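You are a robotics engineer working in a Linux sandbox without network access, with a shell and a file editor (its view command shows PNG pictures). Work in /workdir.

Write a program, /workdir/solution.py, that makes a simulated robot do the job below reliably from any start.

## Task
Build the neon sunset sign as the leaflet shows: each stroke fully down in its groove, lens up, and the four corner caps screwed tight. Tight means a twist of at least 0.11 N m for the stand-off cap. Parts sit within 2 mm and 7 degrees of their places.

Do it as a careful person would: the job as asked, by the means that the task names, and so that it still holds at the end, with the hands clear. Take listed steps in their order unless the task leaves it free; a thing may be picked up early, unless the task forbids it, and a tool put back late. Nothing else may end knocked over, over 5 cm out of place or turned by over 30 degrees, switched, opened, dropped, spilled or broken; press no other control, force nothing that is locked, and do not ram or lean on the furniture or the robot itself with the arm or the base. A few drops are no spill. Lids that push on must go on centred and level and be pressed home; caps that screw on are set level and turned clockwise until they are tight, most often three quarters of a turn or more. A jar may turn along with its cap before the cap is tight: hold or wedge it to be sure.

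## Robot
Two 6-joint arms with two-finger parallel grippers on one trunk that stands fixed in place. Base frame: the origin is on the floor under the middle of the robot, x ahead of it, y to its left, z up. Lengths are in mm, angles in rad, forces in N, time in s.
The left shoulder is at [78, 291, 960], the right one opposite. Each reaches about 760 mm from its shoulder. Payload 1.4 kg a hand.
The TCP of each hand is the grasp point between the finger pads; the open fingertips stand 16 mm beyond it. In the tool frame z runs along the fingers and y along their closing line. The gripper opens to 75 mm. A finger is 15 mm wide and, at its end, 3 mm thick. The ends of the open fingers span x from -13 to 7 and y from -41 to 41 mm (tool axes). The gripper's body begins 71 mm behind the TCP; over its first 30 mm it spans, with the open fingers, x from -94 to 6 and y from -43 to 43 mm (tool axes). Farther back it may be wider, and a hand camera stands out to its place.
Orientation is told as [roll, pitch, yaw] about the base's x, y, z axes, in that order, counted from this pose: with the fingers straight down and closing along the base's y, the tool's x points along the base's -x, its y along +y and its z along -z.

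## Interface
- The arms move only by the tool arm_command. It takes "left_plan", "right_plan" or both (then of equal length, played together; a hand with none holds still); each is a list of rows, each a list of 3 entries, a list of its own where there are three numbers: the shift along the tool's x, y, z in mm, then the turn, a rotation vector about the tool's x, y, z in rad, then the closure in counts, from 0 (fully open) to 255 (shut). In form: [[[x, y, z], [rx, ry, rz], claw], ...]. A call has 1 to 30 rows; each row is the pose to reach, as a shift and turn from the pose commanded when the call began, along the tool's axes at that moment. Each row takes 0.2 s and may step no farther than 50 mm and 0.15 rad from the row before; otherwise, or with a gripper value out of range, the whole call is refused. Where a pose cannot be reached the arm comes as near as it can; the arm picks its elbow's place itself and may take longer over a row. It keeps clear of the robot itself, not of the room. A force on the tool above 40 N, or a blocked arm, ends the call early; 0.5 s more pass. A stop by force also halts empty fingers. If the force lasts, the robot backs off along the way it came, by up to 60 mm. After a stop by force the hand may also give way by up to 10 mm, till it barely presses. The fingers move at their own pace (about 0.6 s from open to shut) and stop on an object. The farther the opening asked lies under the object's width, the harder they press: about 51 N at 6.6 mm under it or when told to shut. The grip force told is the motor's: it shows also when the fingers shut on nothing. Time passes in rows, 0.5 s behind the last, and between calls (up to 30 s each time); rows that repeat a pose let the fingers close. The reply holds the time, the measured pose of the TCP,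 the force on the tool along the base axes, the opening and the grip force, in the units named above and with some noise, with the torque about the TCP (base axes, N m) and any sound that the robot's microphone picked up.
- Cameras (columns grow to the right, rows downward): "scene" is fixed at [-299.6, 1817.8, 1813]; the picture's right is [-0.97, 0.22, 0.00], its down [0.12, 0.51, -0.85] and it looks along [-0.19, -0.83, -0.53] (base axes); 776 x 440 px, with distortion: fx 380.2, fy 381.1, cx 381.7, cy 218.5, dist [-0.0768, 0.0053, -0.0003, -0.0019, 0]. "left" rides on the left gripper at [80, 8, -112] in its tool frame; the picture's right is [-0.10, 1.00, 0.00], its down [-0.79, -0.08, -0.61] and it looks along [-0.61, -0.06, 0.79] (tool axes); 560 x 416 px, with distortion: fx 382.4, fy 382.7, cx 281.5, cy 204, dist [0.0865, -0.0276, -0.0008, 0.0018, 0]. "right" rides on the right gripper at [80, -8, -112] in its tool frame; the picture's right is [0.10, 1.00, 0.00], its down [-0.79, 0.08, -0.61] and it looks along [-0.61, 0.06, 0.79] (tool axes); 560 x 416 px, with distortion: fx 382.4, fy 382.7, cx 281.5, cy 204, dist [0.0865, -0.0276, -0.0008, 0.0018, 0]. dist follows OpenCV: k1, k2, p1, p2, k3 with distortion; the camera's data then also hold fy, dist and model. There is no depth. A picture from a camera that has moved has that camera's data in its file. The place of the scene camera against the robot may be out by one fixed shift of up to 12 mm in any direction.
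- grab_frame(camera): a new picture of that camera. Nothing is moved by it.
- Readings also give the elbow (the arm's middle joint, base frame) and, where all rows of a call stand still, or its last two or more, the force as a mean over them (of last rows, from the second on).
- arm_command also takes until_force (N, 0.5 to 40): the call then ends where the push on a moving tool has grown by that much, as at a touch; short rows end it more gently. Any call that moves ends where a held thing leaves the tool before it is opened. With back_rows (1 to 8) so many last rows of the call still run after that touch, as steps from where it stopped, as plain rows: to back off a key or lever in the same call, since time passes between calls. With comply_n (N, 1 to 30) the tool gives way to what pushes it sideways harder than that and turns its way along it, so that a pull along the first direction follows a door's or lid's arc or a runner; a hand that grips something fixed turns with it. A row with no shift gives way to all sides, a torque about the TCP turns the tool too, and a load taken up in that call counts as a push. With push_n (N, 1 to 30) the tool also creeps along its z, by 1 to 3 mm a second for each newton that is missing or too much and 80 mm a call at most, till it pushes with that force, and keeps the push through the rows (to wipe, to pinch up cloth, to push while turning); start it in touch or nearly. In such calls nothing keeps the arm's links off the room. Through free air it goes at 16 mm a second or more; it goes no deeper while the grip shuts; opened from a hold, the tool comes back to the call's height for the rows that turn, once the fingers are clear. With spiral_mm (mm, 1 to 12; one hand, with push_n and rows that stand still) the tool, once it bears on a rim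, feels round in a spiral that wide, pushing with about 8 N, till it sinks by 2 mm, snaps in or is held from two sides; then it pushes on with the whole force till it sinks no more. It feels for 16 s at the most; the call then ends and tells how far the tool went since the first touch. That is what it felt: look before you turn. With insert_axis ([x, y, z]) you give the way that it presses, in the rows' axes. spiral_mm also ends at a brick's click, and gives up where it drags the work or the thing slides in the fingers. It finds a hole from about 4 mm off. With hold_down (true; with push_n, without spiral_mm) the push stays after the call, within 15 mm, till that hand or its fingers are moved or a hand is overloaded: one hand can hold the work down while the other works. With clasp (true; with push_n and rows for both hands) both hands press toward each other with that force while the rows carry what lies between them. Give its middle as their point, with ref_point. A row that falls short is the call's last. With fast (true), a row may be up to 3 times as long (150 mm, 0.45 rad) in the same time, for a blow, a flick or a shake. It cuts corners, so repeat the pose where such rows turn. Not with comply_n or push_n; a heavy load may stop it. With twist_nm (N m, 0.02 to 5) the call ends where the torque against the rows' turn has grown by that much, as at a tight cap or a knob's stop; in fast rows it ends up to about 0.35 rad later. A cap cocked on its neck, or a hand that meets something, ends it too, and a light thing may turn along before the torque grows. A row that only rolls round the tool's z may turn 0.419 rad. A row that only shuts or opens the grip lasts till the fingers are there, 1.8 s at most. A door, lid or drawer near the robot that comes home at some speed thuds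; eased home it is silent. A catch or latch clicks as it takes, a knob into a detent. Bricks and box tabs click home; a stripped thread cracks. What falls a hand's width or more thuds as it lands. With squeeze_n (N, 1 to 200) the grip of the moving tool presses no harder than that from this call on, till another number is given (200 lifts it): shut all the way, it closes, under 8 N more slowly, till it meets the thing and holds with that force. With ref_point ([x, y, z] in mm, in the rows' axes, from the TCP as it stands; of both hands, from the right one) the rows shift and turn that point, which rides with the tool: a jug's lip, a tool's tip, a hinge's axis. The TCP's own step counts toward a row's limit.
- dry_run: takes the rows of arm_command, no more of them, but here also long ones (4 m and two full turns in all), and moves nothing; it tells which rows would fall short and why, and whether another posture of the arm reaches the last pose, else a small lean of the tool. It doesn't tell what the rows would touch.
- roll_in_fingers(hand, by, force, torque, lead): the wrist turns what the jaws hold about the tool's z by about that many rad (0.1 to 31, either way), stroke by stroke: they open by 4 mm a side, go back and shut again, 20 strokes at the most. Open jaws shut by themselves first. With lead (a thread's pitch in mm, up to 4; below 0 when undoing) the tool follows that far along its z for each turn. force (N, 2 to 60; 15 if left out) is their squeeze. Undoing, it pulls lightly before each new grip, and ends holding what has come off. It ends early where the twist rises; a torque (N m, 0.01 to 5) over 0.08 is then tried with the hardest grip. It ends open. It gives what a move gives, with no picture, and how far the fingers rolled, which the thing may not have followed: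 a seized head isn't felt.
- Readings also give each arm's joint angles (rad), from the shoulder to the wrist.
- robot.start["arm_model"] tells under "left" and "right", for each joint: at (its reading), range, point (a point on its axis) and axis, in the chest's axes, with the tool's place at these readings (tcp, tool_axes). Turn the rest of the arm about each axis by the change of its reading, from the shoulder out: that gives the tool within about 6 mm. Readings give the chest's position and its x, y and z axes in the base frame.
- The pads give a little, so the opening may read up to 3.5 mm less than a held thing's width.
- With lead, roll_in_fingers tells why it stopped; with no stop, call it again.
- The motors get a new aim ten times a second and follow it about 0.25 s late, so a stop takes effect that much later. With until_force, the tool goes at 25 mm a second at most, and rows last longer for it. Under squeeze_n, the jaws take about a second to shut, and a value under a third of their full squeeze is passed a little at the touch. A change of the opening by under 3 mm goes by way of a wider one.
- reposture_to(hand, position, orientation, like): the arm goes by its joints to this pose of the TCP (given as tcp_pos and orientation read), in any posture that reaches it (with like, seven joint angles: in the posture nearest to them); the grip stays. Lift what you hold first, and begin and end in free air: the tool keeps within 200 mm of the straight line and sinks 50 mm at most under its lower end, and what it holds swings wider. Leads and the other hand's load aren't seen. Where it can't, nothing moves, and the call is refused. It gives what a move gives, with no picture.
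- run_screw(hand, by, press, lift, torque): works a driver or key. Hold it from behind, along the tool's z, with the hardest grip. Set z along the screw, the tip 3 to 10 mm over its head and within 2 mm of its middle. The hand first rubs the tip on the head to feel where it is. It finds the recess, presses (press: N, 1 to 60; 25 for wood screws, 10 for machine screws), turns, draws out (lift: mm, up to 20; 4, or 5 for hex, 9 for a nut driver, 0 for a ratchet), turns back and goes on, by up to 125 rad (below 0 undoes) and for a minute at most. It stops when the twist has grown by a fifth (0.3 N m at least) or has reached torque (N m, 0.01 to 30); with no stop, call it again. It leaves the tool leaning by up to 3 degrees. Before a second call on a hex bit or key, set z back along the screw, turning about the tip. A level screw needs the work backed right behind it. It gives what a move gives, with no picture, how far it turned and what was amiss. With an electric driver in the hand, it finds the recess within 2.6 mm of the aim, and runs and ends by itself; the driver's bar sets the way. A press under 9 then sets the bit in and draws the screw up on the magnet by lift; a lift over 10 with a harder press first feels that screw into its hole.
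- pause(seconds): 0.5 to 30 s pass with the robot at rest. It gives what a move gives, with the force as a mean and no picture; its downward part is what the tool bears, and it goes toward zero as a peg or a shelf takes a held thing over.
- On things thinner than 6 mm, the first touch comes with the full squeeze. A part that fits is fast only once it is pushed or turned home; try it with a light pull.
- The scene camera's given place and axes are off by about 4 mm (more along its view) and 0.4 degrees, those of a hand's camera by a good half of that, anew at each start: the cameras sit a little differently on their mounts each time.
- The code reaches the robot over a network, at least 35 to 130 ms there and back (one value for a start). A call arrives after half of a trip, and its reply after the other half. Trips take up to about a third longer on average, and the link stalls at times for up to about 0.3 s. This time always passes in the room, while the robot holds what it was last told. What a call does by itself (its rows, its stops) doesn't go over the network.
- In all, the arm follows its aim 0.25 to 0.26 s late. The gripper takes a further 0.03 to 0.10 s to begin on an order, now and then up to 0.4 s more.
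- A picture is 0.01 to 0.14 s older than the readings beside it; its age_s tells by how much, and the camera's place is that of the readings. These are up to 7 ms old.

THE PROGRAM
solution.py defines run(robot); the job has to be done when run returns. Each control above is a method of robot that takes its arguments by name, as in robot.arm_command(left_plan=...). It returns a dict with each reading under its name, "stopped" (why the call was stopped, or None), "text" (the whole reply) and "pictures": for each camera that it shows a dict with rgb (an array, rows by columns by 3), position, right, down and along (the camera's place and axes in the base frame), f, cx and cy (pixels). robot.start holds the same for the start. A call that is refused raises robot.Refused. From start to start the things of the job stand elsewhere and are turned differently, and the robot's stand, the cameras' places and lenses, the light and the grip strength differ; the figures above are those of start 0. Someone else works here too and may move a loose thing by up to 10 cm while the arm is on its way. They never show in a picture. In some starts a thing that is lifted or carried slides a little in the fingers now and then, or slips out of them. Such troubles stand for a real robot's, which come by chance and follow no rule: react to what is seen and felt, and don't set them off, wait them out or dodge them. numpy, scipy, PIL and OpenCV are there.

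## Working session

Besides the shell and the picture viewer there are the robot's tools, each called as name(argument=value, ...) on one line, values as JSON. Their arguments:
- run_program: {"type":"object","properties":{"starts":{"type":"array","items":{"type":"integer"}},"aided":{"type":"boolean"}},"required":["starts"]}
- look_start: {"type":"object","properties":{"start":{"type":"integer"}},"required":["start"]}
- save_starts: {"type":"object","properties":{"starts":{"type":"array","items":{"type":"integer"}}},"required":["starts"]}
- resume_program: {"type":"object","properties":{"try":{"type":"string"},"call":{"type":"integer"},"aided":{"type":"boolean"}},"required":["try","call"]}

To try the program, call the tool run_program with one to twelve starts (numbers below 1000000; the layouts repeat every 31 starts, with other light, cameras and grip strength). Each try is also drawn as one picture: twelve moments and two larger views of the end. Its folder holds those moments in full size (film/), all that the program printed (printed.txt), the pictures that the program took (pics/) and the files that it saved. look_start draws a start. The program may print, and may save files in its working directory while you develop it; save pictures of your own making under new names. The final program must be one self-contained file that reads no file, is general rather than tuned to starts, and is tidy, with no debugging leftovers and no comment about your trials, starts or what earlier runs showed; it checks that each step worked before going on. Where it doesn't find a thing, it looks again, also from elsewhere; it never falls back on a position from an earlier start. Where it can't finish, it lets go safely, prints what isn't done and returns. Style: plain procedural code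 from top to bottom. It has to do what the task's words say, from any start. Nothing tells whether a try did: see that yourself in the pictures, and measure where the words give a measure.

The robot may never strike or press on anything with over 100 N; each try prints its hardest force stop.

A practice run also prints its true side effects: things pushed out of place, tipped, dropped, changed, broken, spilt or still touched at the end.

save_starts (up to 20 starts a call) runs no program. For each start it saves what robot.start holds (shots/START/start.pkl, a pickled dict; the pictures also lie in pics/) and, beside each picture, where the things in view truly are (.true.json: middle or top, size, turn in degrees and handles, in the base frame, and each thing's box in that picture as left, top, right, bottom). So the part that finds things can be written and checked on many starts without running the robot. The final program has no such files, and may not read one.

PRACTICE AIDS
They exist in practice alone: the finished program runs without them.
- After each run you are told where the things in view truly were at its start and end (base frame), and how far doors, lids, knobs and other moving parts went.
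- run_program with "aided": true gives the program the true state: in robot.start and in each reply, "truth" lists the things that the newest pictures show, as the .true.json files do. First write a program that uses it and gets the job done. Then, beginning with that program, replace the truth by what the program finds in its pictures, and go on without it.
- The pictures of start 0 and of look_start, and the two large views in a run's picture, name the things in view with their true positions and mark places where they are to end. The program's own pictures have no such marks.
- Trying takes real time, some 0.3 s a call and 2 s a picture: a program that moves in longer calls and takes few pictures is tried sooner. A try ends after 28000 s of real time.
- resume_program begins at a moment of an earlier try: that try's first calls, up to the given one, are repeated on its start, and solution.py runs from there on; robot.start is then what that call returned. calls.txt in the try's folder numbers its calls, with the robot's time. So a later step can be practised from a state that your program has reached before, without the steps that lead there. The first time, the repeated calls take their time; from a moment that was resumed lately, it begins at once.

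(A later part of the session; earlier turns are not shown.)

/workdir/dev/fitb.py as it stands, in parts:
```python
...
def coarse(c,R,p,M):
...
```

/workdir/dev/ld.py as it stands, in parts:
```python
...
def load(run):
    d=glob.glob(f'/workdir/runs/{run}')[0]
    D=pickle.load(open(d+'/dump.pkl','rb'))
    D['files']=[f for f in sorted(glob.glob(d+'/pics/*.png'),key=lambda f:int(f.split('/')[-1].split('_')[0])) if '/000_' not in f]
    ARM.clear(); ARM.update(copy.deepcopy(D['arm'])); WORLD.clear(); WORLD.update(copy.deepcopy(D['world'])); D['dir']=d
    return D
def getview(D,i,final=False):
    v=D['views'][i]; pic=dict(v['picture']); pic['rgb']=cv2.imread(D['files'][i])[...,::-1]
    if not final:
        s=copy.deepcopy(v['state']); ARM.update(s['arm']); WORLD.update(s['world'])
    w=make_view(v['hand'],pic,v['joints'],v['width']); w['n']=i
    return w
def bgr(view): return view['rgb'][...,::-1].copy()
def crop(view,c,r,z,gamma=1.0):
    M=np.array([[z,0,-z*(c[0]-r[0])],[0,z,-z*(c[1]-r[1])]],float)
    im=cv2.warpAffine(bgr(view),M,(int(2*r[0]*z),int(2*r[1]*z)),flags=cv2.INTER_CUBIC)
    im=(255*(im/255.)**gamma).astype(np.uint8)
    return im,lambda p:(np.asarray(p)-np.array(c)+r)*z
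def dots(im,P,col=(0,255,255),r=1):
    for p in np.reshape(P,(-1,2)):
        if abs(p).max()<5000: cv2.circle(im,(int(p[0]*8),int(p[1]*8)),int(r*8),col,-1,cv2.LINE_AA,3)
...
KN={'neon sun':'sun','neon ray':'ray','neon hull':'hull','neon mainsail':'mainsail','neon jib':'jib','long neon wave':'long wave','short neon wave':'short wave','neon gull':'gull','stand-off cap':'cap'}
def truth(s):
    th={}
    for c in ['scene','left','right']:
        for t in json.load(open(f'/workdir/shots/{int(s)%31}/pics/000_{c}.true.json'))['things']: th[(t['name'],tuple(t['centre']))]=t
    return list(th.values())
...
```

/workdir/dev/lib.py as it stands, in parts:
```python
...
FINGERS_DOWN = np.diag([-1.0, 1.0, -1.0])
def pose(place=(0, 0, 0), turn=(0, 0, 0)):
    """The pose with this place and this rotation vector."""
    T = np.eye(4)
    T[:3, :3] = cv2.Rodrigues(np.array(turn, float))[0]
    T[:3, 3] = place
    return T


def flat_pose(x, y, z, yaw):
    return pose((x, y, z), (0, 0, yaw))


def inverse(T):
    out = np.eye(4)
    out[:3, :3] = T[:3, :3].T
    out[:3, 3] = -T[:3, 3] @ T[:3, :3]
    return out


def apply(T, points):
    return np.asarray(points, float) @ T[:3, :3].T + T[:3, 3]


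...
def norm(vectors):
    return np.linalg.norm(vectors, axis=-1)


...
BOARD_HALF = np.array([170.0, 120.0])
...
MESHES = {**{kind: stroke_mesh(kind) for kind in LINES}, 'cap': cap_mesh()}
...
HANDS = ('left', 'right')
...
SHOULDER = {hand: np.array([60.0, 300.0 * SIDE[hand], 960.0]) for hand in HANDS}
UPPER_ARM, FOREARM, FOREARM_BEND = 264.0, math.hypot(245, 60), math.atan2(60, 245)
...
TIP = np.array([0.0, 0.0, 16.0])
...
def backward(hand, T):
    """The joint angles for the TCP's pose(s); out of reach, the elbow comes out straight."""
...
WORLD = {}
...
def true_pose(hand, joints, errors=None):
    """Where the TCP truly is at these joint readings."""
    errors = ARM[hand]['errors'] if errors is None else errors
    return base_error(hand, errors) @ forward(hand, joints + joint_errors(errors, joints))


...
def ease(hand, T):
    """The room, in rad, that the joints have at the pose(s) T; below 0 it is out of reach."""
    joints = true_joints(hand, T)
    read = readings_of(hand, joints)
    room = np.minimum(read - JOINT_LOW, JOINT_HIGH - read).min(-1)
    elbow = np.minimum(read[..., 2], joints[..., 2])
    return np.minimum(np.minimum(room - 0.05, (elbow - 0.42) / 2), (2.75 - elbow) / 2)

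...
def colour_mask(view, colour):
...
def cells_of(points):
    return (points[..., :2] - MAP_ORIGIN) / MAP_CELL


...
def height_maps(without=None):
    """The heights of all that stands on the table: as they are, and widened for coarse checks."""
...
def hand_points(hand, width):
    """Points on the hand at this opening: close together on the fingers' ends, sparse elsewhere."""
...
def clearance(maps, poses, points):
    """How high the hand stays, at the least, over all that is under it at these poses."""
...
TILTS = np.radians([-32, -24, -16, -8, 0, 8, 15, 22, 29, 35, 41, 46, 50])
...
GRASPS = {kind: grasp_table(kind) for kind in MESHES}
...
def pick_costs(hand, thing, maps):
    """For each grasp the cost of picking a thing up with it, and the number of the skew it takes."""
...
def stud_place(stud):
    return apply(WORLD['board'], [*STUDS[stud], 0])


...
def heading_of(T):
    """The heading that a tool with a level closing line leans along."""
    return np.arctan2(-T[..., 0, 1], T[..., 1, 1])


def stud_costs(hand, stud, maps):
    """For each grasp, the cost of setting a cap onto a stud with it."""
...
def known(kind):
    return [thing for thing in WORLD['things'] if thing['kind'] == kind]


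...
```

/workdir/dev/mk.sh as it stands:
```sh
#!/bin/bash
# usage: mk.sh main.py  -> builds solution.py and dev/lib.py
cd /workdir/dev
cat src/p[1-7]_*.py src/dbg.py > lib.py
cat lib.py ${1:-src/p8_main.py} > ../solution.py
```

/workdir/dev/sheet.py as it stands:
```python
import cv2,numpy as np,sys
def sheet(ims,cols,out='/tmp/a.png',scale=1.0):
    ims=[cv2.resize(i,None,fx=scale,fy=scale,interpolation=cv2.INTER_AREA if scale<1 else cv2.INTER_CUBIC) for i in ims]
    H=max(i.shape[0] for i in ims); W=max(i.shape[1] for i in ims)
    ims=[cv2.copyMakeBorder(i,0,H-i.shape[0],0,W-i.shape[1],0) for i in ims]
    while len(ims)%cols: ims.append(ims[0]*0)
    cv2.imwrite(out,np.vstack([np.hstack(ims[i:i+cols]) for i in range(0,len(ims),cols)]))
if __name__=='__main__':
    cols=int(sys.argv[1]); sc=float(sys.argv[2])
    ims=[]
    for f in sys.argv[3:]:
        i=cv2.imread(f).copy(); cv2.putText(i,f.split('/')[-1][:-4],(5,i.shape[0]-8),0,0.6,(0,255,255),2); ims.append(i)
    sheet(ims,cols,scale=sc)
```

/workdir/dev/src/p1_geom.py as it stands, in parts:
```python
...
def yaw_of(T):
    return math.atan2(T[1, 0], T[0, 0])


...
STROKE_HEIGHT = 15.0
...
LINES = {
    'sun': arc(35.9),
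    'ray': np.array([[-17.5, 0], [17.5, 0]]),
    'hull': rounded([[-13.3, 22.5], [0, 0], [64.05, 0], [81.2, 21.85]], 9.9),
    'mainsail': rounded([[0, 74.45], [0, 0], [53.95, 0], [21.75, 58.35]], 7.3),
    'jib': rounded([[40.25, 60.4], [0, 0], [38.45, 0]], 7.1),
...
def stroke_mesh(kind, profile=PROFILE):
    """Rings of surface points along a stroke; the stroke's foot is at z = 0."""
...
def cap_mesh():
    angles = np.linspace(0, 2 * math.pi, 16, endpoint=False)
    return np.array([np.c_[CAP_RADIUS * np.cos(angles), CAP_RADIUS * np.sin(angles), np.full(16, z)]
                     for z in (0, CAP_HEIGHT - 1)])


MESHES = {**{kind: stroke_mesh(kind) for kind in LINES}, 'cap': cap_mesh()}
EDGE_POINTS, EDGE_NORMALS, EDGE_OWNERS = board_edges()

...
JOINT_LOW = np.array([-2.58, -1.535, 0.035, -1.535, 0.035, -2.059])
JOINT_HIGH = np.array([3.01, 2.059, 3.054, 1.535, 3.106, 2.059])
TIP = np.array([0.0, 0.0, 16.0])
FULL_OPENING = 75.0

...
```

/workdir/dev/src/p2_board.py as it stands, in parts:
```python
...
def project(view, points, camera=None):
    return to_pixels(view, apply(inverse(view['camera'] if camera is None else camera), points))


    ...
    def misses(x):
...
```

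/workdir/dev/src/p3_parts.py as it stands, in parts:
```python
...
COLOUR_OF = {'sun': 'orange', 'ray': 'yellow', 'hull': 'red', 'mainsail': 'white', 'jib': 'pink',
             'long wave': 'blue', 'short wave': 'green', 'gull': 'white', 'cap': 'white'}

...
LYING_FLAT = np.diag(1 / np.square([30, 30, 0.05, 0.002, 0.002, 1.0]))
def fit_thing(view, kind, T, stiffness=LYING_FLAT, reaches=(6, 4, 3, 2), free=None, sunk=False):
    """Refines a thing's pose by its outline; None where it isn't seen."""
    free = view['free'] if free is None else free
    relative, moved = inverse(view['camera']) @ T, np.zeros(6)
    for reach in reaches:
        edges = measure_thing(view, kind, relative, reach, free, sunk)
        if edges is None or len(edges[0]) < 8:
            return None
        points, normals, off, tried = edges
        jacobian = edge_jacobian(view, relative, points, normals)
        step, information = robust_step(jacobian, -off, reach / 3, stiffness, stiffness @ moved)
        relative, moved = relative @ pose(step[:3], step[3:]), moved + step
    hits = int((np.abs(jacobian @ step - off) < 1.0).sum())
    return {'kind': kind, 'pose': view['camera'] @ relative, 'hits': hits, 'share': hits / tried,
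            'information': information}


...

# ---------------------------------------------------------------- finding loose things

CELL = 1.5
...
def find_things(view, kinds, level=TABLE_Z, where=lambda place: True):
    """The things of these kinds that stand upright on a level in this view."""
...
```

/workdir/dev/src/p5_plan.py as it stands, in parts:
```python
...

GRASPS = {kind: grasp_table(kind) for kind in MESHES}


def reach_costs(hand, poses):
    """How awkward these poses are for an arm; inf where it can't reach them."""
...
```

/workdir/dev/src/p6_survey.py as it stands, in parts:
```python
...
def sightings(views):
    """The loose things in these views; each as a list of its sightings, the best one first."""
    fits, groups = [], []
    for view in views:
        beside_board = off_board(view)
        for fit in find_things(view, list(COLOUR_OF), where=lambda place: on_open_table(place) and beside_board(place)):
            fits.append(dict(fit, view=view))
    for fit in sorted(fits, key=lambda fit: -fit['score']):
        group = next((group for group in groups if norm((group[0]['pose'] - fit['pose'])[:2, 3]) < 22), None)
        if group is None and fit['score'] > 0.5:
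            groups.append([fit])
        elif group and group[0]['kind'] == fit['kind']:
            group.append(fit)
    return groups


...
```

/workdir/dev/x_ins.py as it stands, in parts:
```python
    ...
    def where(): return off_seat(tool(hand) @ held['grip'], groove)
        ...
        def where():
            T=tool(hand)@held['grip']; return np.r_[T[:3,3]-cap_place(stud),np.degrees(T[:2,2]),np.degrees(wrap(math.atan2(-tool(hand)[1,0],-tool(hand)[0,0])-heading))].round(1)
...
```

```bash
cd /workdir/dev; cat t23.py; cat fake.py; grep -E "PLAN cap|SEARCH|take_in cap|FAILED" ../runs/016_start5/log.txt | cut -c1-200 | tail -12;  grep -E "PLAN cap|SEARCH|take_in cap|FAILED" ../runs/016_start0/log.txt | cut -c1-200 | tail -12
cat > t.py <<'E'
from ld import *
for run in ('016_start5','016_start0'):
    D=load(run)
    print(run,WORLD['board'][:3,3],[(t['kind'],t['pose'][:3,3].round(),t['askew']) for t in WORLD['things']])
    maps=height_maps()
    for t in known('cap'):
        print('pick',t['pose'][:3,3].round(),[round(pick_costs(h,t,maps)[0].min(),1) for h in HANDS], maps[0][tuple(np.rint(cells_of(t['pose'][:3,3])).astype(int)[::-1])])
    for s in range(4): print('stud',s,stud_place(s).round(),[round(stud_costs(h,s,maps).min(),1) for h in HANDS])
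E
python t.py
```

```text
from ld import *
import sys,time
def setup(s,err=None):
    for h in HANDS: ARM[h]={'errors':np.zeros(len(ERROR_SPREAD)),'sights':[]}
    T=truth(s); b=[t for t in T if 'board' in t['name']][0]
    WORLD.clear(); WORLD.update(filled=set(),capped=set(),board=flat_pose(*b['centre'][:2],770,math.radians(b['yaw'])))
    WORLD['things']=[{'kind':KN[t['name']],'pose':flat_pose(*t['centre'][:2],740,math.radians(t['yaw'])),'troubles':{},'moves':0} for t in T if t['name'] in KN]
    fx=PLATE.copy()
    for t in T:
        if t['name'] not in KN and 'board' not in t['name']:
            m=np.zeros(MAP_SHAPE,np.uint8); P=flat_pose(*t['centre'][:2],0,math.radians(t['yaw']))
            fill_hull(m,cells_of(apply(P,np.c_[np.sign(STUDS)*np.array(t['size'][:2])/2,np.zeros(4)])))
            if t['name']=='leaflet':
                behind=MAP_CELL*(np.arange(MAP_SHAPE[1])-m.argmax(1)[:,None]); fx=np.maximum(fx,m*(740+np.minimum(20+2*behind,265)))
            else: fx=np.maximum(fx,m*t['foot_top_z'][1])
    WORLD['fixtures']=np.float32(fx)
    front=min([t['pose'][0,3] for t in WORLD['things']]+[b['centre'][0]-120])-35
    WORLD['table']=np.uint8((MAP_POINTS[...,0]>max(front,195))&(MAP_POINTS[...,0]<front+700)&(abs(MAP_POINTS[...,1])<600)); WORLD['unseen']=0*WORLD['table']
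def sim(s):
    setup(s); out=[]; t0=time.time()
    for g in range(20):
        kind=GROOVES[g][0] if g<16 else 'cap'; txt=''
        for k in range(4):
            things=[t for t in WORLD['things'] if t['kind']==kind]
            if not things: txt+='?'; break
            maps=height_maps()
            finish={h:(groove_costs(h,g,maps) if g<16 else stud_costs(h,g-16,maps)) for h in HANDS}
            if not any(np.isfinite(f[0]).any() for f in finish.values()): txt+='GOAL'; break
            p=plan_for(things,finish)
            if not p:
                t=things[0]; txt+='NONE(%s %d)'%(kind,min(norm((apply(t['pose'],MESHES[kind][:,5])-SHOULDER[h])[:,:2]).min() for h in HANDS)); WORLD['things'].remove(t) if len(things)==1 else None; break
            if p['skew']: txt+='k%d'%p['skew']
            if 'place' in p: p['thing']['pose']=p['place']; p['thing']['moves']+=1; txt+='s'
            else:
                txt+='%.0f'%p['cost']; WORLD['things']=[t for t in WORLD['things'] if t is not p['thing']]
                if g>=16: txt+='/%.0f'%math.degrees(turning_way(p['hand'],g-16,maps)['sweep'])
                break
        (WORLD['filled'].add(g) if g<16 else WORLD['capped'].add(g-16)); out.append(txt)
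    print(s,' '.join(out),'%.0fs'%(time.time()-t0),flush=True)
if __name__=='__main__':
    for s in sys.argv[1:]: sim(int(s))
# kinematic stand-in for the robot, to catch slips in the code before a real try
from ld import *
import sys,runpy
class Fake:
    class Refused(Exception): pass
    def __init__(s,n):
        s.start=pickle.load(open(f'../shots/{n}/start.pkl','rb')); s.r=dict(s.start); s.T={}
        for h in HANDS:
            T=pose(s.r[h+'_tcp_pos']); T[:3,:3]=Rotation.from_euler('xyz',s.r[h+'_orientation']).as_matrix()@FINGERS_DOWN; s.T[h]=T
    def arm_command(s,**k):
        for h in HANDS:
            if h+'_plan' in k:
                p=k[h+'_plan']; prev=np.eye(4)
                for r in p:
                    T=pose(r[0],r[1]); d=inverse(prev)@T; assert norm(d[:3,3])<=50 and norm(turn_of(d))<=.15; prev=T
                s.T[h]=s.T[h]@T; s.r[h+'_tcp_pos']=s.T[h][:3,3].tolist(); s.r[h+'_orientation']=Rotation.from_matrix(s.T[h][:3,:3]@FINGERS_DOWN).as_euler('xyz').tolist(); s.r[h+'_width']=75*(1-p[-1][2]/255)
        s.r['t']+=.2*len(p)+.5; s.r['text']=''; s.r['stopped']=None; return s.r
    def grab_frame(s,camera): return {'pictures':{camera:s.start['pictures'][camera]}}
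if __name__=='__main__':
    R=Fake(19); begin(R)
    for h in HANDS:
        park(h); print([round(float(ease(h,polar_pose(h,*p))),2) for p in SURVEY])
        for p in SURVEY: travel(h,polar_pose(h,*p),SHUT); look(h)
    print(R.r['t'],{k:len(g['cost']) for k,g in GRASPS.items()},[len(p) for p in hand_points('left',20)])
    T=truth(24); b=[t for t in T if 'board' in t['name']][0]; WORLD['board']=flat_pose(*b['centre'][:2],770,math.radians(b['yaw']))
    WORLD['things']=[{'kind':KN[t['name']],'pose':flat_pose(*t['centre'][:2],740,math.radians(t['yaw']))} for t in T if t['name'] in KN]
    import time; t0=time.time()
    for g,(kind,*_) in enumerate(GROOVES):
        print(g,kind,[(lambda p:p and round(float(p['cost']),1))(direct_plan(t,seats_for(g),2)) for t in WORLD['things'] if t['kind']==kind]); WORLD['filled'].add(g)
    print(time.time()-t0)
[404 c268 v76] SEARCH hull [441.68, 178.07, 740.0]
[429 c288 v81] SEARCH hull [457.0, 162.99, 740.0]
[448 c304 v85] SEARCH hull [487.82, 134.49, 740.0]
[513 c350 v99] FAILED 6
[516 c352 v100] SEARCH mainsail [640.07, 216.3, 740.0]
[978 c659 v178] PLAN cap ('right', np.float64(2.5), [225.0, -186.0, 740.0], 'tilt', -8, 'skew', 0, '')
[1146 c751 v192] PLAN cap ('left', np.float64(2.2), [277.0, 353.0, 740.0], 'tilt', 0, 'skew', 0, '')
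[1326 c850 v202] PLAN cap ('left', np.float64(5.1), [231.0, -28.0, 740.0], 'tilt', 29, 'skew', 0, '')
[1342 c863 v204] PLAN cap None
[1342 c863 v204] FAILED cap 1
[1342 c863 v204] PLAN cap None
[1342 c863 v204] FAILED cap 0
[793 c540 v143] FAILED 15
[793 c540 v143] PLAN cap ('left', np.float64(4.0), [572.0, 273.0, 740.0], 'tilt', 29, 'skew', 0, '')
[1092 c734 v164] FAILED cap 2
[1092 c734 v164] PLAN cap ('right', np.float64(1.9), [328.0, -222.0, 740.0], 'tilt', 15, 'skew', 0, '')
[1322 c850 v180] FAILED cap 3
[1322 c850 v180] PLAN cap ('left', np.float64(2.0), [331.0, -13.0, 740.0], 'tilt', 22, 'skew', 0, '')
[1479 c934 v192] PLAN cap None
[1479 c934 v192] FAILED cap 1
016_start5 [376.05038524 -61.01286972 771.31521733] [('cap', array([234., -76., 740.]), False), ('cap', array([235., -29., 740.]), False), ('hull', array([498., 127., 740.]), np.False_)]
pick [234. -76. 740.] [np.float64(inf), np.float64(inf)] 753.0
pick [235. -29. 740.] [np.float64(inf), np.float64(inf)] 753.0082
stud 0 [266.  87. 770.] [np.float64(1.4), np.float64(1.4)]
stud 1 [ 280. -219.  773.] [np.float64(2.5), np.float64(1.4)]
stud 2 [472.  97. 770.] [np.float64(1.6), np.float64(1.8)]
stud 3 [ 486. -209.  772.] [np.float64(2.9), np.float64(1.3)]
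016_start0 [482.2162924   28.64900487 773.08517516] [('cap', array([333., -70., 740.]), False), ('gull', array([554.,  -1., 768.]), np.True_)]
pick [333. -70. 740.] [np.float64(inf), np.float64(inf)] 753.0
stud 0 [430. 206. 771.] [np.float64(1.4), np.float64(2.0)]
stud 1 [338. -86. 775.] [np.float64(1.4), np.float64(1.4)]
stud 2 [627. 143. 771.] [np.float64(3.3), np.float64(inf)]
stud 3 [ 534. -148.  775.] [np.float64(3.0), np.float64(1.3)]
```

```bash
cd /workdir/dev; cat > t.py <<'E'
from ld import *
D=load('016_start5'); maps=height_maps(); t=known('cap')[0]; G=GRASPS['cap']
P=t['pose']@G['pose']
for h in HANDS:
    e=ease(h,P); pts=hand_points(h,22.8+11)
    fine=clearance((maps[0],0*maps[1]),P,pts); coarse=clearance((0*maps[0],maps[1]),P,pts)
    for i in np.nonzero((e>0)&(fine>1))[0]:
        pl=apply(P[i],pts[1]); c=np.rint(cells_of(pl)).astype(int); g=pl[:,2]-maps[1][c[:,1],c[:,0]]; k=g.argmin()
        if coarse[i]>-25: print(h,round(math.degrees(heading_of(P[i]))),round(math.degrees(TILTS[i%13])),e[i].round(2),fine[i].round(1),coarse[i].round(1),pts[1][k].round(),pl[k].round())
print('near parts',sorted([(round(t['centre'][0]),s,KN[t['name']]) for s in range(31) for t in truth(s) if t['name'] in KN])[:25])
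far=[]
for s in range(31):
    for t in truth(s):
        if t['name'] in KN:
            k=KN[t['name']]; T=flat_pose(*t['centre'][:2],740,math.radians(t['yaw'])); line=apply(T,MESHES[k][:,5] if k!='cap' else [[0,0,0]])
            far.append((round(min(norm((line-SHOULDER[h])[:,:2]).min() for h in HANDS)),s,k,t['centre'][:2],t['yaw']))
for f in sorted(far)[::-1][:22]: print(f)
E
python t.py
```

```text
left -165 29 0.11 4.5 -6.5 [  6.  31. -25.] [266. -99. 780.]
near parts [(232, 2, 'ray'), (238, 4, 'long wave'), (239, 18, 'cap'), (239, 22, 'ray'), (242, 14, 'long wave'), (254, 25, 'long wave'), (258, 4, 'ray'), (263, 23, 'ray'), (264, 4, 'ray'), (265, 5, 'long wave'), (267, 18, 'ray'), (271, 5, 'long wave'), (271, 25, 'long wave'), (273, 4, 'short wave'), (273, 18, 'long wave'), (273, 23, 'short wave'), (273, 25, 'short wave'), (276, 2, 'jib'), (277, 17, 'ray'), (281, 22, 'ray'), (283, 1, 'short wave'), (283, 29, 'long wave'), (285, 7, 'ray'), (286, 3, 'cap'), (287, 5, 'short wave')]
(707, 17, 'ray', [767.0, -402.0], 107.0)
(699, 28, 'ray', [751.0, -169.0], -96.0)
(698, 12, 'ray', [758.0, -145.0], -156.0)
(684, 23, 'long wave', [729.0, -457.0], -107.0)
(683, 17, 'short wave', [752.0, 180.0], -146.0)
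(678, 12, 'mainsail', [773.0, 195.0], 35.0)
(675, 8, 'hull', [735.0, -501.0], 100.0)
(674, 26, 'sun', [773.0, 262.0], -26.0)
(670, 30, 'sun', [748.0, 378.0], -92.0)
(667, 20, 'long wave', [710.0, -72.0], 75.0)
(666, 15, 'ray', [718.0, -193.0], 95.0)
(666, 6, 'ray', [742.0, -322.0], 14.0)
(663, 17, 'sun', [755.0, 267.0], 8.0)
(661, 28, 'ray', [684.0, 60.0], -84.0)
(654, 1, 'mainsail', [746.0, 395.0], -76.0)
(650, 6, 'hull', [741.0, -452.0], 152.0)
(649, 24, 'hull', [734.0, -465.0], 175.0)
(647, 21, 'long wave', [737.0, 413.0], -3.0)
(642, 20, 'ray', [715.0, 266.0], -39.0)
(638, 25, 'mainsail', [734.0, 366.0], -136.0)
(638, 13, 'hull', [723.0, -414.0], -160.0)
(638, 7, 'hull', [733.0, -421.0], 19.0)
```

```bash
cd /workdir/dev; cat > t.py <<'E'
from ld import *
D=load('016_start5')
ims=[cv2.imread(D['dir']+'/film/'+f) for f in sorted(__import__('os').listdir(D['dir']+'/film'))]
print([i.shape for i in ims][:1])
cv2.imwrite('/tmp/a.png',ims[-1])
E
python t.py
```

```text
[(400, 640, 3)]
```

View /tmp/a.png

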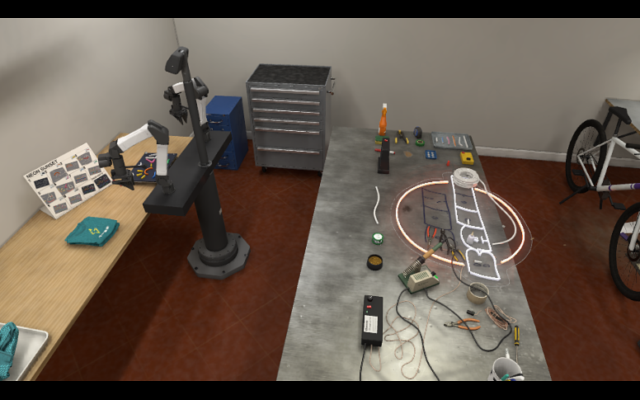

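```bash
cd /workdir/dev; cat > t.py <<'E'
from ld import *
ims=[]
for s in (0,5):
    st=pickle.load(open(f'../shots/{s}/start.pkl','rb')); p=st['pictures']['scene']
    cam=np.eye(4); cam[:3,:3]=np.c_[p['right'],p['down'],p['along']]; cam[:3,3]=p['position']
    v=dict(rgb=p['rgb'],camera=cam,lens=np.array([[p['f'],0,p['cx']],[0,p.get('fy',p['f']),p['cy']],[0,0,1]]),dist=np.array(p.get('dist',np.zeros(5))))
    c=project(v,np.array([80,0,900.]))
    im,f=crop(v,c,(75,75),4,0.5)
    for x,col in ((170,(0,0,255)),(130,(0,255,0)),(90,(255,255,0))):
        dots(im,f(project(v,np.array([[x,y,890.] for y in np.arange(-480,481,30)]))),col,1.3)
    ims.append(im)
sheet(ims,2,scale=1)
E
python t.py
```

```text
(no output)
```

View /tmp/a.png

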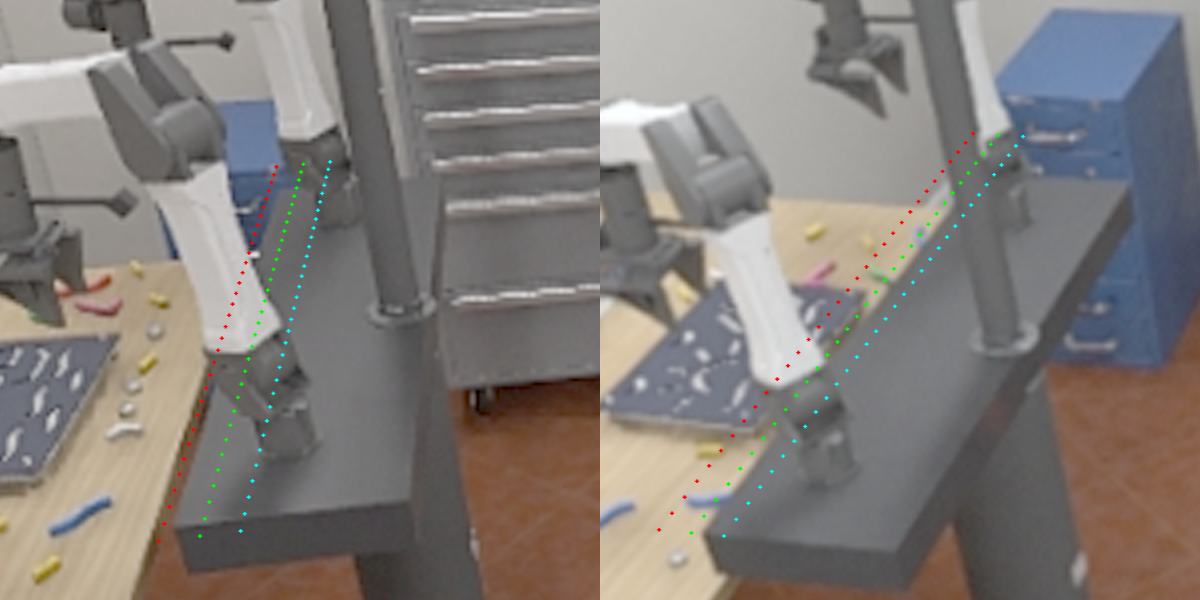

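```bash
cd /workdir/dev; cat > t.py <<'E'
from ld import *
def sv(s):
    st=pickle.load(open(f'../shots/{s}/start.pkl','rb')); p=st['pictures']['scene']
    cam=np.eye(4); cam[:3,:3]=np.c_[p['right'],p['down'],p['along']]; cam[:3,3]=p['position']
    return dict(rgb=p['rgb'],camera=cam,lens=np.array([[p['f'],0,p['cx']],[0,p.get('fy',p['f']),p['cy']],[0,0,1]]),dist=np.array(p.get('dist',np.zeros(5))))
V=[sv(0),sv(5)]
print([v['camera'][:3,3] for v in V])
for name,px in (('front left',[(175,527),(105,535)]),('back left',[(412,497),(300,548)]),('front left low',[(187,573),(118,578)]),('back right',[(445,177),(530,183)])):
    P=[project(v,np.array([80,0,900.]))-75+np.array(p)/4 for v,p in zip(V,px)]
    r=least_squares(lambda x:np.concatenate([project(v,x)-p for v,p in zip(V,P)]),[100,400,850.])
    print(name,r.x.round(),r.fun.round(1))
# hand-camera check
D=load('016_start5'); ims=[]
for i in (0,1):
    v=getview(D,i,True); im=bgr(v)
    for z,col in ((890,(0,0,255)),(830,(0,255,0))):
        for x in (150,170,190): dots(im,project(v,np.array([[x,y,z] for y in np.arange(200,481,10.)])),col,1.3)
    ims.append(im)
sheet(ims,2,scale=1)
E
python t.py
```

```text
[array([-299.6, 1817.8, 1813. ]), array([-1039.7,  1946.2,  2215.6])]
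front left [175. 401. 836.] [ 1.4  2.7 -1.  -3.2]
back left [-73. 399. 838.] [ 1.   2.  -0.7 -2.3]
front left low [177. 401. 772.] [ 1.6  3.  -1.1 -3.6]
back right [ -85. -439.  854.] [ 0.8  1.3 -0.6 -1.4]
```

View /tmp/a.png

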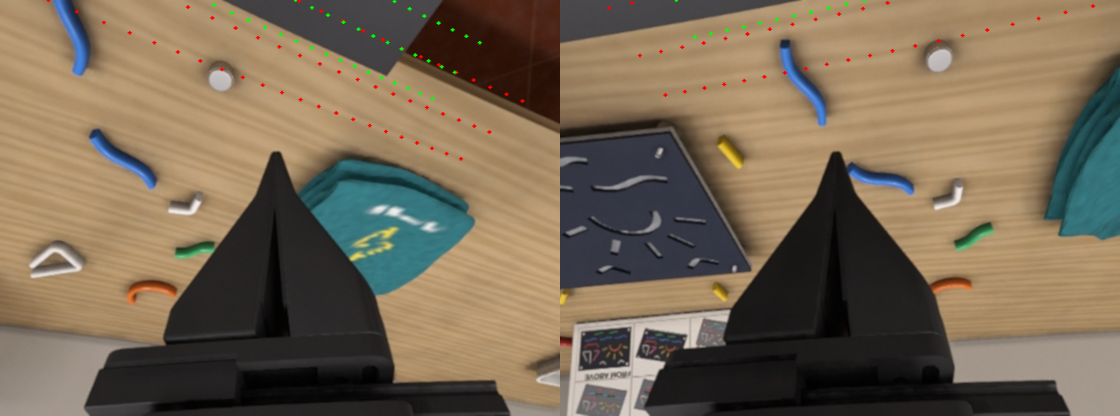

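```bash
cd /workdir/dev; grep -n -E "PLAN ray|closed|SEARCH|take_in|refit ray|FAILED" ../runs/016_start6/log.txt | sed 's/np.float64//g' | cut -c1-170 | sed -n 12,62p; echo; grep -B12 "closed 18.9" ../runs/016_start6/log.txt | cut -c1-200 | head -16; grep -n -E "closed 1[2-6]|NOT SEATED|take_in ray" ../runs/016_start4/log.txt | sed 's/np.float64//g' | cut -c1-170
```

```text
99:[217 c136 v46]   refit ray [0.5, -0.49, 0.0] 0.24 34 0.68 ((0.9027611044417767), (1.0))
103:[221 c139 v46] closed 6.9 60.1
117:[241 c152 v49] PLAN ray ('left', (2.2), [522.0, 306.0, 740.0], 'tilt', 35, 'skew', 0, '')
118:[249 c155 v50]   take_in ray []
119:[249 c155 v50] SEARCH ray [521.82, 305.78, 740.0]
120:[253 c157 v51]   take_in ray []
121:[256 c159 v52]   take_in ray [('ray', [620.0, 302.0, 740.0], 0.93)]
122:[256 c159 v52] PLAN ray ('left', (2.5), [620.0, 302.0, 740.0], 'tilt', 35, 'skew', 0, '')
123:[261 c161 v53]   refit ray [-0.43, -0.28, 0.0] -0.67 22 0.44 ((0.6598382749326146), (1.0))
126:[263 c163 v54]   refit ray [-0.61, -0.13, 0.0] 0.61 20 0.4 ((0.6510359869138496), (1.0))
132:[269 c168 v54] closed 14.1 60.0
133:[272 c171 v54] PLAN ray ('right', (2.9), [725.0, -336.0, 740.0], 'tilt', 46, 'skew', 0, '')
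134:[280 c174 v55]   refit ray [3.31, 3.46, 0.0] 0.77 46 0.92 ((0.9484953703703703), (1.0))
138:[284 c177 v56]   refit ray [-6.15, -1.87, -0.01] 0.1 25 0.5 ((0.7201540436456996), (1.0))
144:[289 c181 v56] closed 18.9 0.1
145:[292 c184 v56] PLAN ray ('left', (4.0), [619.0, 301.0, 740.0], 'tilt', 35, 'skew', 0, '')
146:[300 c187 v57]   refit ray [1.82, -3.02, 0.0] 16.7 20 0.4 ((0.6948853615520282), (1.0))
147:[300 c187 v57] PLAN ray ('left', (3.7), [621.0, 298.0, 740.0], 'tilt', 35, 'skew', 0, '')
148:[302 c189 v58]   refit ray [-0.69, -0.21, -0.0] 3.53 10 0.2 ((0.6160550458715597), (1.0))
149:[302 c189 v58]   take_in ray []
150:[302 c189 v58] SEARCH ray [620.62, 298.21, 740.0]
151:[305 c191 v59]   take_in ray [('ray', [617.0, 299.0, 740.0], 0.39)]
152:[308 c193 v60]   take_in ray [('ray', [619.0, 299.0, 740.0], 0.33)]
153:[313 c195 v61]   take_in ray []
154:[316 c197 v62]   take_in ray []
155:[318 c199 v63]   take_in ray [('ray', [617.0, 299.0, 740.0], 0.67)]
156:[318 c199 v63] PLAN ray ('left', (2.4), [617.0, 299.0, 740.0], 'tilt', 35, 'skew', 0, '')
157:[322 c201 v64]   refit ray [1.19, -0.96, -0.0] 4.16 22 0.44 ((0.6645161290322581), (1.0))
161:[324 c204 v65]   refit ray [-1.26, 0.82, 0.0] -0.26 21 0.42 ((0.6522689994532531), (1.0))
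166:[329 c208 v65] closed 13.9 60.4
167:[333 c211 v65] PLAN ray ('left', (3.8), [617.0, 299.0, 740.0], 'tilt', 35, 'skew', 0, '')
168:[334 c213 v66]   refit ray [-0.53, -0.22, -0.0] 12.93 17 0.34 ((0.6872586872586872), (1.0))
169:[334 c213 v66]   take_in ray []
170:[334 c213 v66] SEARCH ray [616.56, 298.71, 740.0]
171:[338 c215 v67]   take_in ray [('ray', [614.0, 296.0, 740.0], 0.32)]
172:[341 c217 v68]   take_in ray [('ray', [616.0, 297.0, 740.0], 0.39)]
173:[345 c219 v69]   take_in ray []
174:[348 c221 v70]   take_in ray []
175:[350 c223 v71]   take_in ray [('ray', [613.0, 296.0, 740.0], 0.66)]
176:[350 c223 v71] PLAN ray ('left', (2.4), [613.0, 296.0, 740.0], 'tilt', 35, 'skew', 0, '')
177:[354 c225 v72]   refit ray [0.91, 0.37, -0.0] 5.8 22 0.44 ((0.6645692158760891), (1.0))
180:[356 c227 v73]   refit ray [-0.45, -1.1, 0.0] -0.63 21 0.42 ((0.636734693877551), (1.0))
186:[362 c232 v73] closed 14.0 59.6
187:[365 c235 v73] PLAN ray ('left', (3.7), [614.0, 295.0, 740.0], 'tilt', 35, 'skew', 0, '')
188:[367 c237 v74]   refit ray [-0.39, 2.39, -0.0] 14.41 17 0.34 ((0.6883435582822086), (1.0))
189:[367 c237 v74]   take_in ray []
190:[367 c237 v74] SEARCH ray [613.64, 295.35, 740.0]
191:[370 c239 v75]   take_in ray [('ray', [612.0, 294.0, 740.0], 0.35)]
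192:[373 c241 v76]   take_in ray [('ray', [613.0, 295.0, 740.0], 0.41)]
193:[378 c243 v77]   take_in ray []
194:[381 c245 v78]   take_in ray []

[269 c168 v54] closed 14.1 60.0
[272 c171 v54] PLAN ray ('right', np.float64(2.9), [725.0, -336.0, 740.0], 'tilt', 46, 'skew', 0, '')
[280 c174 v55]   refit ray [3.31, 3.46, 0.0] 0.77 46 0.92 (np.float64(0.9484953703703703), np.float64(1.0))
[280 c174 v55]   settle [2.75, 5.62, -30.88] [-0.01, 0.49, 1.12]
[282 c175 v55]   settle [-1.5, 3.15, -5.78] [0.07, 0.53, 0.56]
[284 c176 v55]   settle [1.88, 0.59, 2.37] [0.06, -0.16, 0.04]
[284 c177 v56]   refit ray [-6.15, -1.87, -0.01] 0.1 25 0.5 (np.float64(0.7201540436456996), np.float64(1.0))
[284 c177 v56]   settle [-4.26, -1.28, -11.65] [0.09, -0.12, 0.14]
[285 c178 v56]   settle [1.83, -1.63, 4.43] [0.11, -0.51, -0.06]
[286 c179 v56]   settle [1.46, 0.76, 2.96] [0.17, -0.19, 0.11]
[288 c180 v56]   settle [-0.83, 0.22, -1.2] [-0.14, 0.26, -0.04]
[289 c181 v56]   settle [-1.17, -0.39, -4.56] [-0.05, 0.27, 0.04]
[289 c181 v56] closed 18.9 0.1
95:[209 c132 v45] NOT SEATED 2
96:[212 c134 v46]   take_in ray [('ray', [448.0, 32.0, 770.0], 0.29)]
97:[215 c136 v47]   take_in ray []
98:[223 c139 v48]   take_in ray [('ray', [449.0, 32.0, 770.0], 0.27)]
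99:[232 c142 v49]   take_in ray [('ray', [448.0, 32.0, 770.0], 0.26)]
```

```bash
cd /workdir/dev; cat > t.py <<'E'
from ld import *
def rd(r,h):
    T=pose(r[h+'_tcp_pos']); T[:3,:3]=Rotation.from_euler('xyz',r[h+'_orientation']).as_matrix()@FINGERS_DOWN; return backward(h,T)
for run in ('016_start7','016_start6','016_start4'):
    D=load(run); tr=D['trace']
    for h in HANDS:
        Q=np.array([rd(r,h) for _,r,a in tr]); A=np.array([backward(h,a[h]) for _,r,a in tr])
        tip=np.array([apply(true_pose(h,q),TIP) for q in Q]); W=np.array([r[h+'_width'] for _,r,a in tr]); t=np.array([r['t'] for _,r,a in tr])
        stop=np.array([bool(r['stopped']) for _,r,a in tr])
        ob=np.abs(apply(inverse(WORLD['board']),tip)[:,:2]); onb=(ob<BOARD_HALF+20).all(1)
        free=(tip[:,2]>np.where(onb,786,744))&(t<1000)&~stop
        dq=np.diff(Q,axis=0); lag=np.degrees((A-Q)[1:]); dA=np.diff(A,axis=0)
        small=np.abs(dA).max(1)<0.3
        out=[]
        for j in range(6):
            m=free[1:]&free[:-1]&small&(np.abs(dq[:,j])>np.radians(0.08))
            q=Q[1:][m]; up,fo=np.sin(q[:,1]),np.sin(q[:,1]+q[:,2]-FOREARM_BEND); wr=np.sin(q[:,1]+q[:,2]+q[:,3])
            s=np.sign(dq[m,j]); X=np.c_[s,np.ones(m.sum()),up,fo,wr,s*up] if j in(1,2,3) else np.c_[s,np.ones(m.sum())]
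            c,*_=np.linalg.lstsq(X,lag[m,j],rcond=None); res=lag[m,j]-X@c
            out.append('j%d n%d f%.2f %s sd%.2f'%(j+1,m.sum(),c[0],c[1:].round(2).tolist(),1.48*np.median(abs(res))))
        print(run[4:],h); print('   '+'\n   '.join(out))
E
python t.py
```

```text
start7 left
   j1 n43 f0.06 [0.02] sd0.14
   j2 n70 f0.04 [0.24, 0.82, -0.46, -0.36, -0.01] sd0.22
   j3 n70 f0.41 [1.22, -0.28, -1.49, 0.67, -0.5] sd0.46
   j4 n73 f0.47 [-0.71, 0.52, 0.56, -0.58, -0.41] sd0.43
   j5 n34 f0.03 [0.02] sd0.15
   j6 n49 f0.06 [-0.06] sd0.18
start7 right
   j1 n34 f0.05 [-0.01] sd0.19
   j2 n63 f0.09 [1.4, 0.06, -1.66, 0.37, 0.2] sd0.20
   j3 n57 f0.28 [-0.02, 0.28, -0.09, 0.61, -0.29] sd0.25
   j4 n59 f0.17 [-0.81, -0.25, 1.02, -0.54, -0.08] sd0.33
   j5 n39 f0.04 [0.07] sd0.22
   j6 n44 f0.04 [-0.05] sd0.19
start6 left
   j1 n33 f0.01 [0.07] sd0.14
   j2 n71 f0.04 [0.64, 0.13, -0.64, -0.2, 0.16] sd0.39
   j3 n70 f0.11 [-0.3, 0.22, 0.16, -0.47, -0.11] sd0.44
   j4 n74 f0.68 [0.87, 0.45, -1.5, 0.54, -0.7] sd0.44
   j5 n36 f0.08 [0.01] sd0.16
   j6 n56 f0.06 [-0.07] sd0.25
start6 right
   j1 n51 f0.05 [-0.0] sd0.17
   j2 n81 f-0.03 [1.14, 0.46, -1.38, -0.17, 0.19] sd0.30
   j3 n79 f0.13 [0.25, 0.11, -0.2, -0.59, -0.03] sd0.40
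   j4 n86 f0.08 [-1.17, -0.31, 1.31, 0.52, 0.04] sd0.40
   j5 n46 f0.01 [0.05] sd0.33
   j6 n50 f0.06 [0.01] sd0.16
start4 left
   j1 n24 f0.03 [0.02] sd0.12
   j2 n29 f-0.16 [0.5, 0.27, -0.5, -0.49, 0.6] sd0.14
   j3 n27 f0.56 [-0.22, 0.47, -0.42, 0.24, -0.63] sd0.35
   j4 n27 f0.10 [0.16, -0.03, -0.2, -0.03, -0.12] sd0.33
   j5 n19 f0.14 [0.04] sd0.20
   j6 n35 f0.04 [-0.08] sd0.17
start4 right
   j1 n44 f0.02 [0.02] sd0.14
   j2 n78 f0.20 [1.09, 0.47, -1.49, 0.21, -0.04] sd0.29
   j3 n78 f0.24 [-0.23, -0.14, 0.4, -0.02, -0.25] sd0.34
   j4 n80 f0.45 [-0.17, 0.09, -0.04, -0.04, -0.39] sd0.37
   j5 n43 f0.04 [-0.07] sd0.20
   j6 n59 f0.10 [-0.05] sd0.21
```

```bash
cd /workdir/dev; cat > t.py <<'E'
from ld import *
ims=[]
for run,idx in (('016_start6',(53,56,57,58,59,66)),('016_start4',(45,46))):
    D=load(run)
    for i in idx:
        v=getview(D,i); m=colour_mask(v,'yellow')&v['free']
        rays=[t for t in D['views'][i]['truth'] or [] if 'ray' in t['name'] and (t.get('tilt',0)>45 or i==56)]
        c=project(v,np.array(rays[-1]['centre'],float)) if rays else np.array([280,150])
        im,f=crop(v,c,(70,70),2); cv2.putText(im,'v%d'%i,(5,20),0,0.6,(255,255,255),2); ims.append(im)
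sheet(ims,4,scale=1)
E
python t.py
```

```text
(no output)
```

View /tmp/a.png

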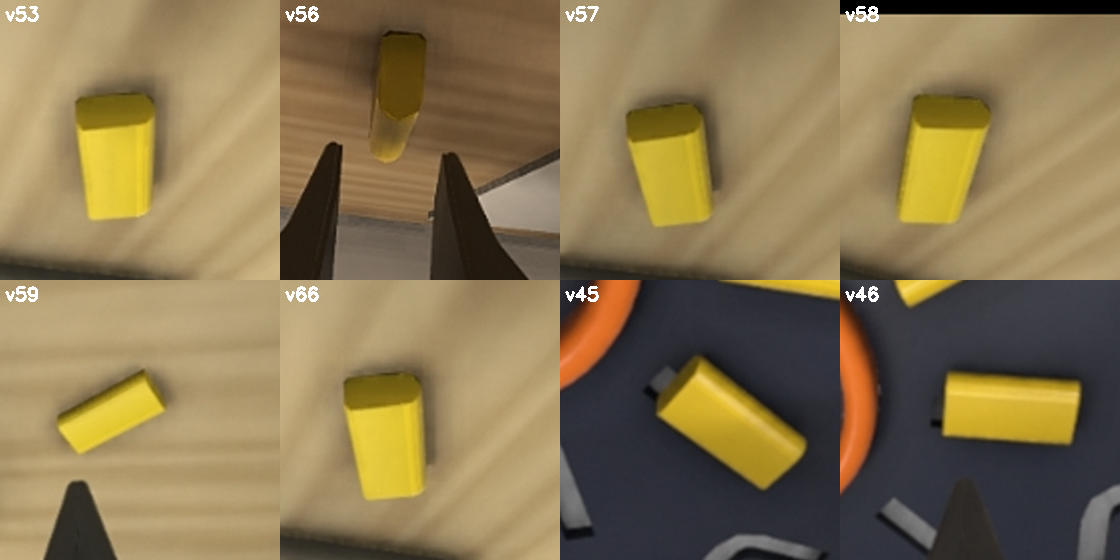

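```bash
cd /workdir/dev; cp -r src src_v2; python - <<'E'
import re
def sub(f,a,b,n=1):
    s=open(f).read(); assert s.count(a)>=1,(f,a); open(f,'w').write(s.replace(a,b) if n==0 else s.replace(a,b,n))
g='src/p1_geom.py'
sub(g,"""MESHES = {**{kind: stroke_mesh(kind) for kind in LINES}, 'cap': cap_mesh()}
""","""KINDS = [*LINES, 'cap']
MESHES = {**{kind: stroke_mesh(kind) for kind in LINES}, 'cap': cap_mesh()}
# A ray that has toppled lies with its lens toward y.
FALL = pose((0, -STROKE_HEIGHT / 2, 4), (-math.pi / 2, 0, 0))
MESHES['fallen ray'] = apply(FALL, MESHES['ray'])
""")
sub(g,"""JOINT_HIGH = np.array([3.01, 2.059, 3.054, 1.535, 3.106, 2.059])
""","""JOINT_HIGH = np.array([3.01, 2.059, 3.054, 1.535, 3.106, 2.059])
JOINT_STIFFNESS = np.array([80.0, 80.0, 80.0, 10.0, 10.0, 10.0])
""")
p='src/p3_parts.py'
sub(p,"""'gull': 'white', 'cap': 'white'}""","""'gull': 'white', 'cap': 'white', 'fallen ray': 'yellow'}""")
sub(p,"""# ---------------------------------------------------------------- finding loose things
""",'''def fallen_fit(view, T, stiffness=LYING_FLAT):
    """The best fit of a ray that lies on its side about the pose T, or None."""
    fits = filter(None, [fit_thing(view, 'fallen ray', T @ flat_pose(0, aside, 0, yaw), stiffness, (10, 7, 5, 3, 2))
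                         for aside in (-5, 0, 5) for yaw in (0, math.pi)])
    return min(fits, key=lambda fit: fit['miss'], default=None)


# ---------------------------------------------------------------- finding loose things
''')
sub(p,"""    hits = int((np.abs(jacobian @ step - off) < 1.0).sum())
    return {'kind': kind, 'pose': view['camera'] @ relative, 'hits': hits, 'share': hits / tried,
            'information': information}""","""    misses = np.minimum(np.abs(jacobian @ step - off), 1.5)
    hits = int((misses < 1.0).sum())
    return {'kind': kind, 'pose': view['camera'] @ relative, 'hits': hits, 'share': hits / tried,
            'miss': (misses.sum() + 1.5 * (tried - len(misses))) / tried}""")
sub('src/p6_survey.py',"find_things(view, list(COLOUR_OF),","find_things(view, KINDS,")
sub('src/p5_plan.py',"for kind in MESHES}\n\n\ndef reach_costs","for kind in KINDS}\n\n\ndef reach_costs")
E
./mk.sh; cat > t.py <<'E'
from ld import *
import re
S=lambda z:np.diag(1/np.square([30,30,z,0.003,0.003,1.0]))
for run,idx in (('016_start6',(53,54,57,58,59,60,63,64,65,66,67,68,71,72,73,74,55,56,45,46)),('016_start4',(45,46,48,49)),('016_start7',(35,36))):
    D=load(run)
    for i in idx:
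        v=getview(D,i)
        rays=[t for t in D['views'][i]['truth'] or [] if 'ray' in t['name'] and t['foot_top_z'][0]!=766]
        if not rays: continue
        tip=apply(true_pose(v['hand'],v['joints']),TIP)
        t=min(rays,key=lambda t:norm(np.array(t['centre'])-tip)-200*(t.get('tilt',0)>45 and i not in(55,56,45,46)))
        lv=740 if t['centre'][2]<760 else 770
        up=find_things(v,['ray'],lv,lambda p:norm(p[:2]-t['centre'][:2])<25)
        T=up[0]['pose'] if up else flat_pose(*t['centre'][:2],lv,math.radians(t['yaw']))
        u=fit_thing(v,'ray',T,S(1),(10,7,5,3,2))
        fits=[[fit_thing(v,'fallen ray',T@flat_pose(0,a,0,y),S(1),(10,7,5,3,2)) for a in(-5,0,5)] for y in(0,math.pi)]
        fits=[min(filter(None,f),key=lambda f:f['miss'],default=None) for f in fits]
        print(run[4:],i,'tilt',t.get('tilt'),'d',round(norm(v['camera'][:3,3]-t['centre'])),'up',u and (round(u['miss'],2),round(u['pose'][2,3]-lv,1)),'fallen',[f and (round(f['miss'],2),round(math.degrees(yaw_of(f['pose']))),round(f['pose'][2,3]-lv,1)) for f in sorted(filter(None,fits),key=lambda f:f['miss'])])
E
python t.py | sed 's/np.float64//g'
```

```text
start6 53 tilt 90 d 174 up ((1.07), (-0.0)) fallen [((0.46), -67, (1.1)), ((0.5), 112, (1.0))]
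start6 54 tilt 90 d 161 up ((1.03), (0.0)) fallen [((0.45), -67, (0.8)), ((0.61), 111, (0.9))]
start6 57 tilt 90 d 176 up ((1.05), (-0.1)) fallen [((0.46), -63, (1.2)), ((0.78), 116, (1.2))]
start6 58 tilt 90 d 177 up None fallen [((0.41), 116, (1.3)), ((0.48), -64, (1.3))]
start6 59 tilt 90 d 271 up ((0.99), (0.1)) fallen [((0.25), -64, (0.1)), ((0.29), 117, (0.1))]
start6 60 tilt 90 d 276 up ((1.05), (0.3)) fallen [((0.28), -63, (0.5)), ((0.29), 117, (0.4))]
start6 63 tilt 90 d 426 up ((0.71), (0.2)) fallen [((0.23), -63, (0.2)), ((0.25), 117, (0.1))]
start6 64 tilt 90 d 175 up ((1.09), (0.0)) fallen [((0.49), -63, (1.4)), ((0.74), 114, (1.2))]
start6 65 tilt 90 d 161 up ((1.06), (0.0)) fallen [((0.49), -63, (1.0)), ((0.66), 115, (0.9))]
start6 66 tilt 90 d 177 up ((1.09), (0.0)) fallen [((0.41), -63, (0.6)), ((0.68), 115, (0.6))]
start6 67 tilt 90 d 268 up ((1.06), (0.3)) fallen [((0.27), -63, (0.3)), ((0.32), 117, (0.3))]
start6 68 tilt 90 d 272 up ((1.0), (0.3)) fallen [((0.26), -63, (0.6)), ((0.27), 117, (0.5))]
start6 71 tilt 90 d 423 up ((0.72), (0.1)) fallen [((0.24), -63, (0.2)), ((0.27), 117, (0.1))]
start6 72 tilt 90 d 172 up ((1.07), (0.0)) fallen [((0.35), -63, (0.9)), ((0.72), 117, (1.0))]
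start6 73 tilt 90 d 160 up ((1.19), (0.0)) fallen [((0.5), -63, (0.6)), ((0.56), 116, (0.9))]
start6 74 tilt 90 d 178 up ((1.04), (0.0)) fallen [((0.44), -61, (0.4)), ((0.7), 117, (0.6))]
start6 55 tilt 0 d 182 up None fallen [((1.12), 14, (0.0)), ((1.16), -165, (0.1))]
start6 56 tilt 0 d 169 up None fallen [((1.21), 15, (-0.0)), ((1.34), -168, (0.0))]
start6 45 tilt 0 d 183 up ((0.32), (0.3)) fallen [((0.92), -91, (0.1)), ((1.0), 89, (0.1))]
start6 46 tilt 0 d 162 up ((0.56), (0.3)) fallen [((0.93), 88, (0.1)), ((1.02), -92, (0.1))]
start4 45 tilt 90 d 193 up ((1.02), (-0.1)) fallen [((0.49), 46, (1.0)), ((0.6), -135, (0.8))]
start4 46 tilt 90 d 209 up ((0.71), (-0.1)) fallen [((0.45), 44, (1.2)), ((0.51), -135, (1.3))]
start4 48 tilt 90 d 218 up ((0.96), (-0.0)) fallen [((0.52), 45, (0.5)), ((0.58), -136, (0.6))]
start4 49 tilt 90 d 211 up ((1.09), (0.2)) fallen [((0.54), -136, (0.5)), ((0.55), 44, (0.4))]
start7 35 tilt 0 d 184 up ((0.32), (-0.2)) fallen [((0.93), 156, (0.0)), ((0.97), -24, (0.1))]
start7 36 tilt 0 d 159 up ((0.5), (-0.1)) fallen [((0.89), 156, (-0.0)), ((0.9), -24, (0.1))]
```

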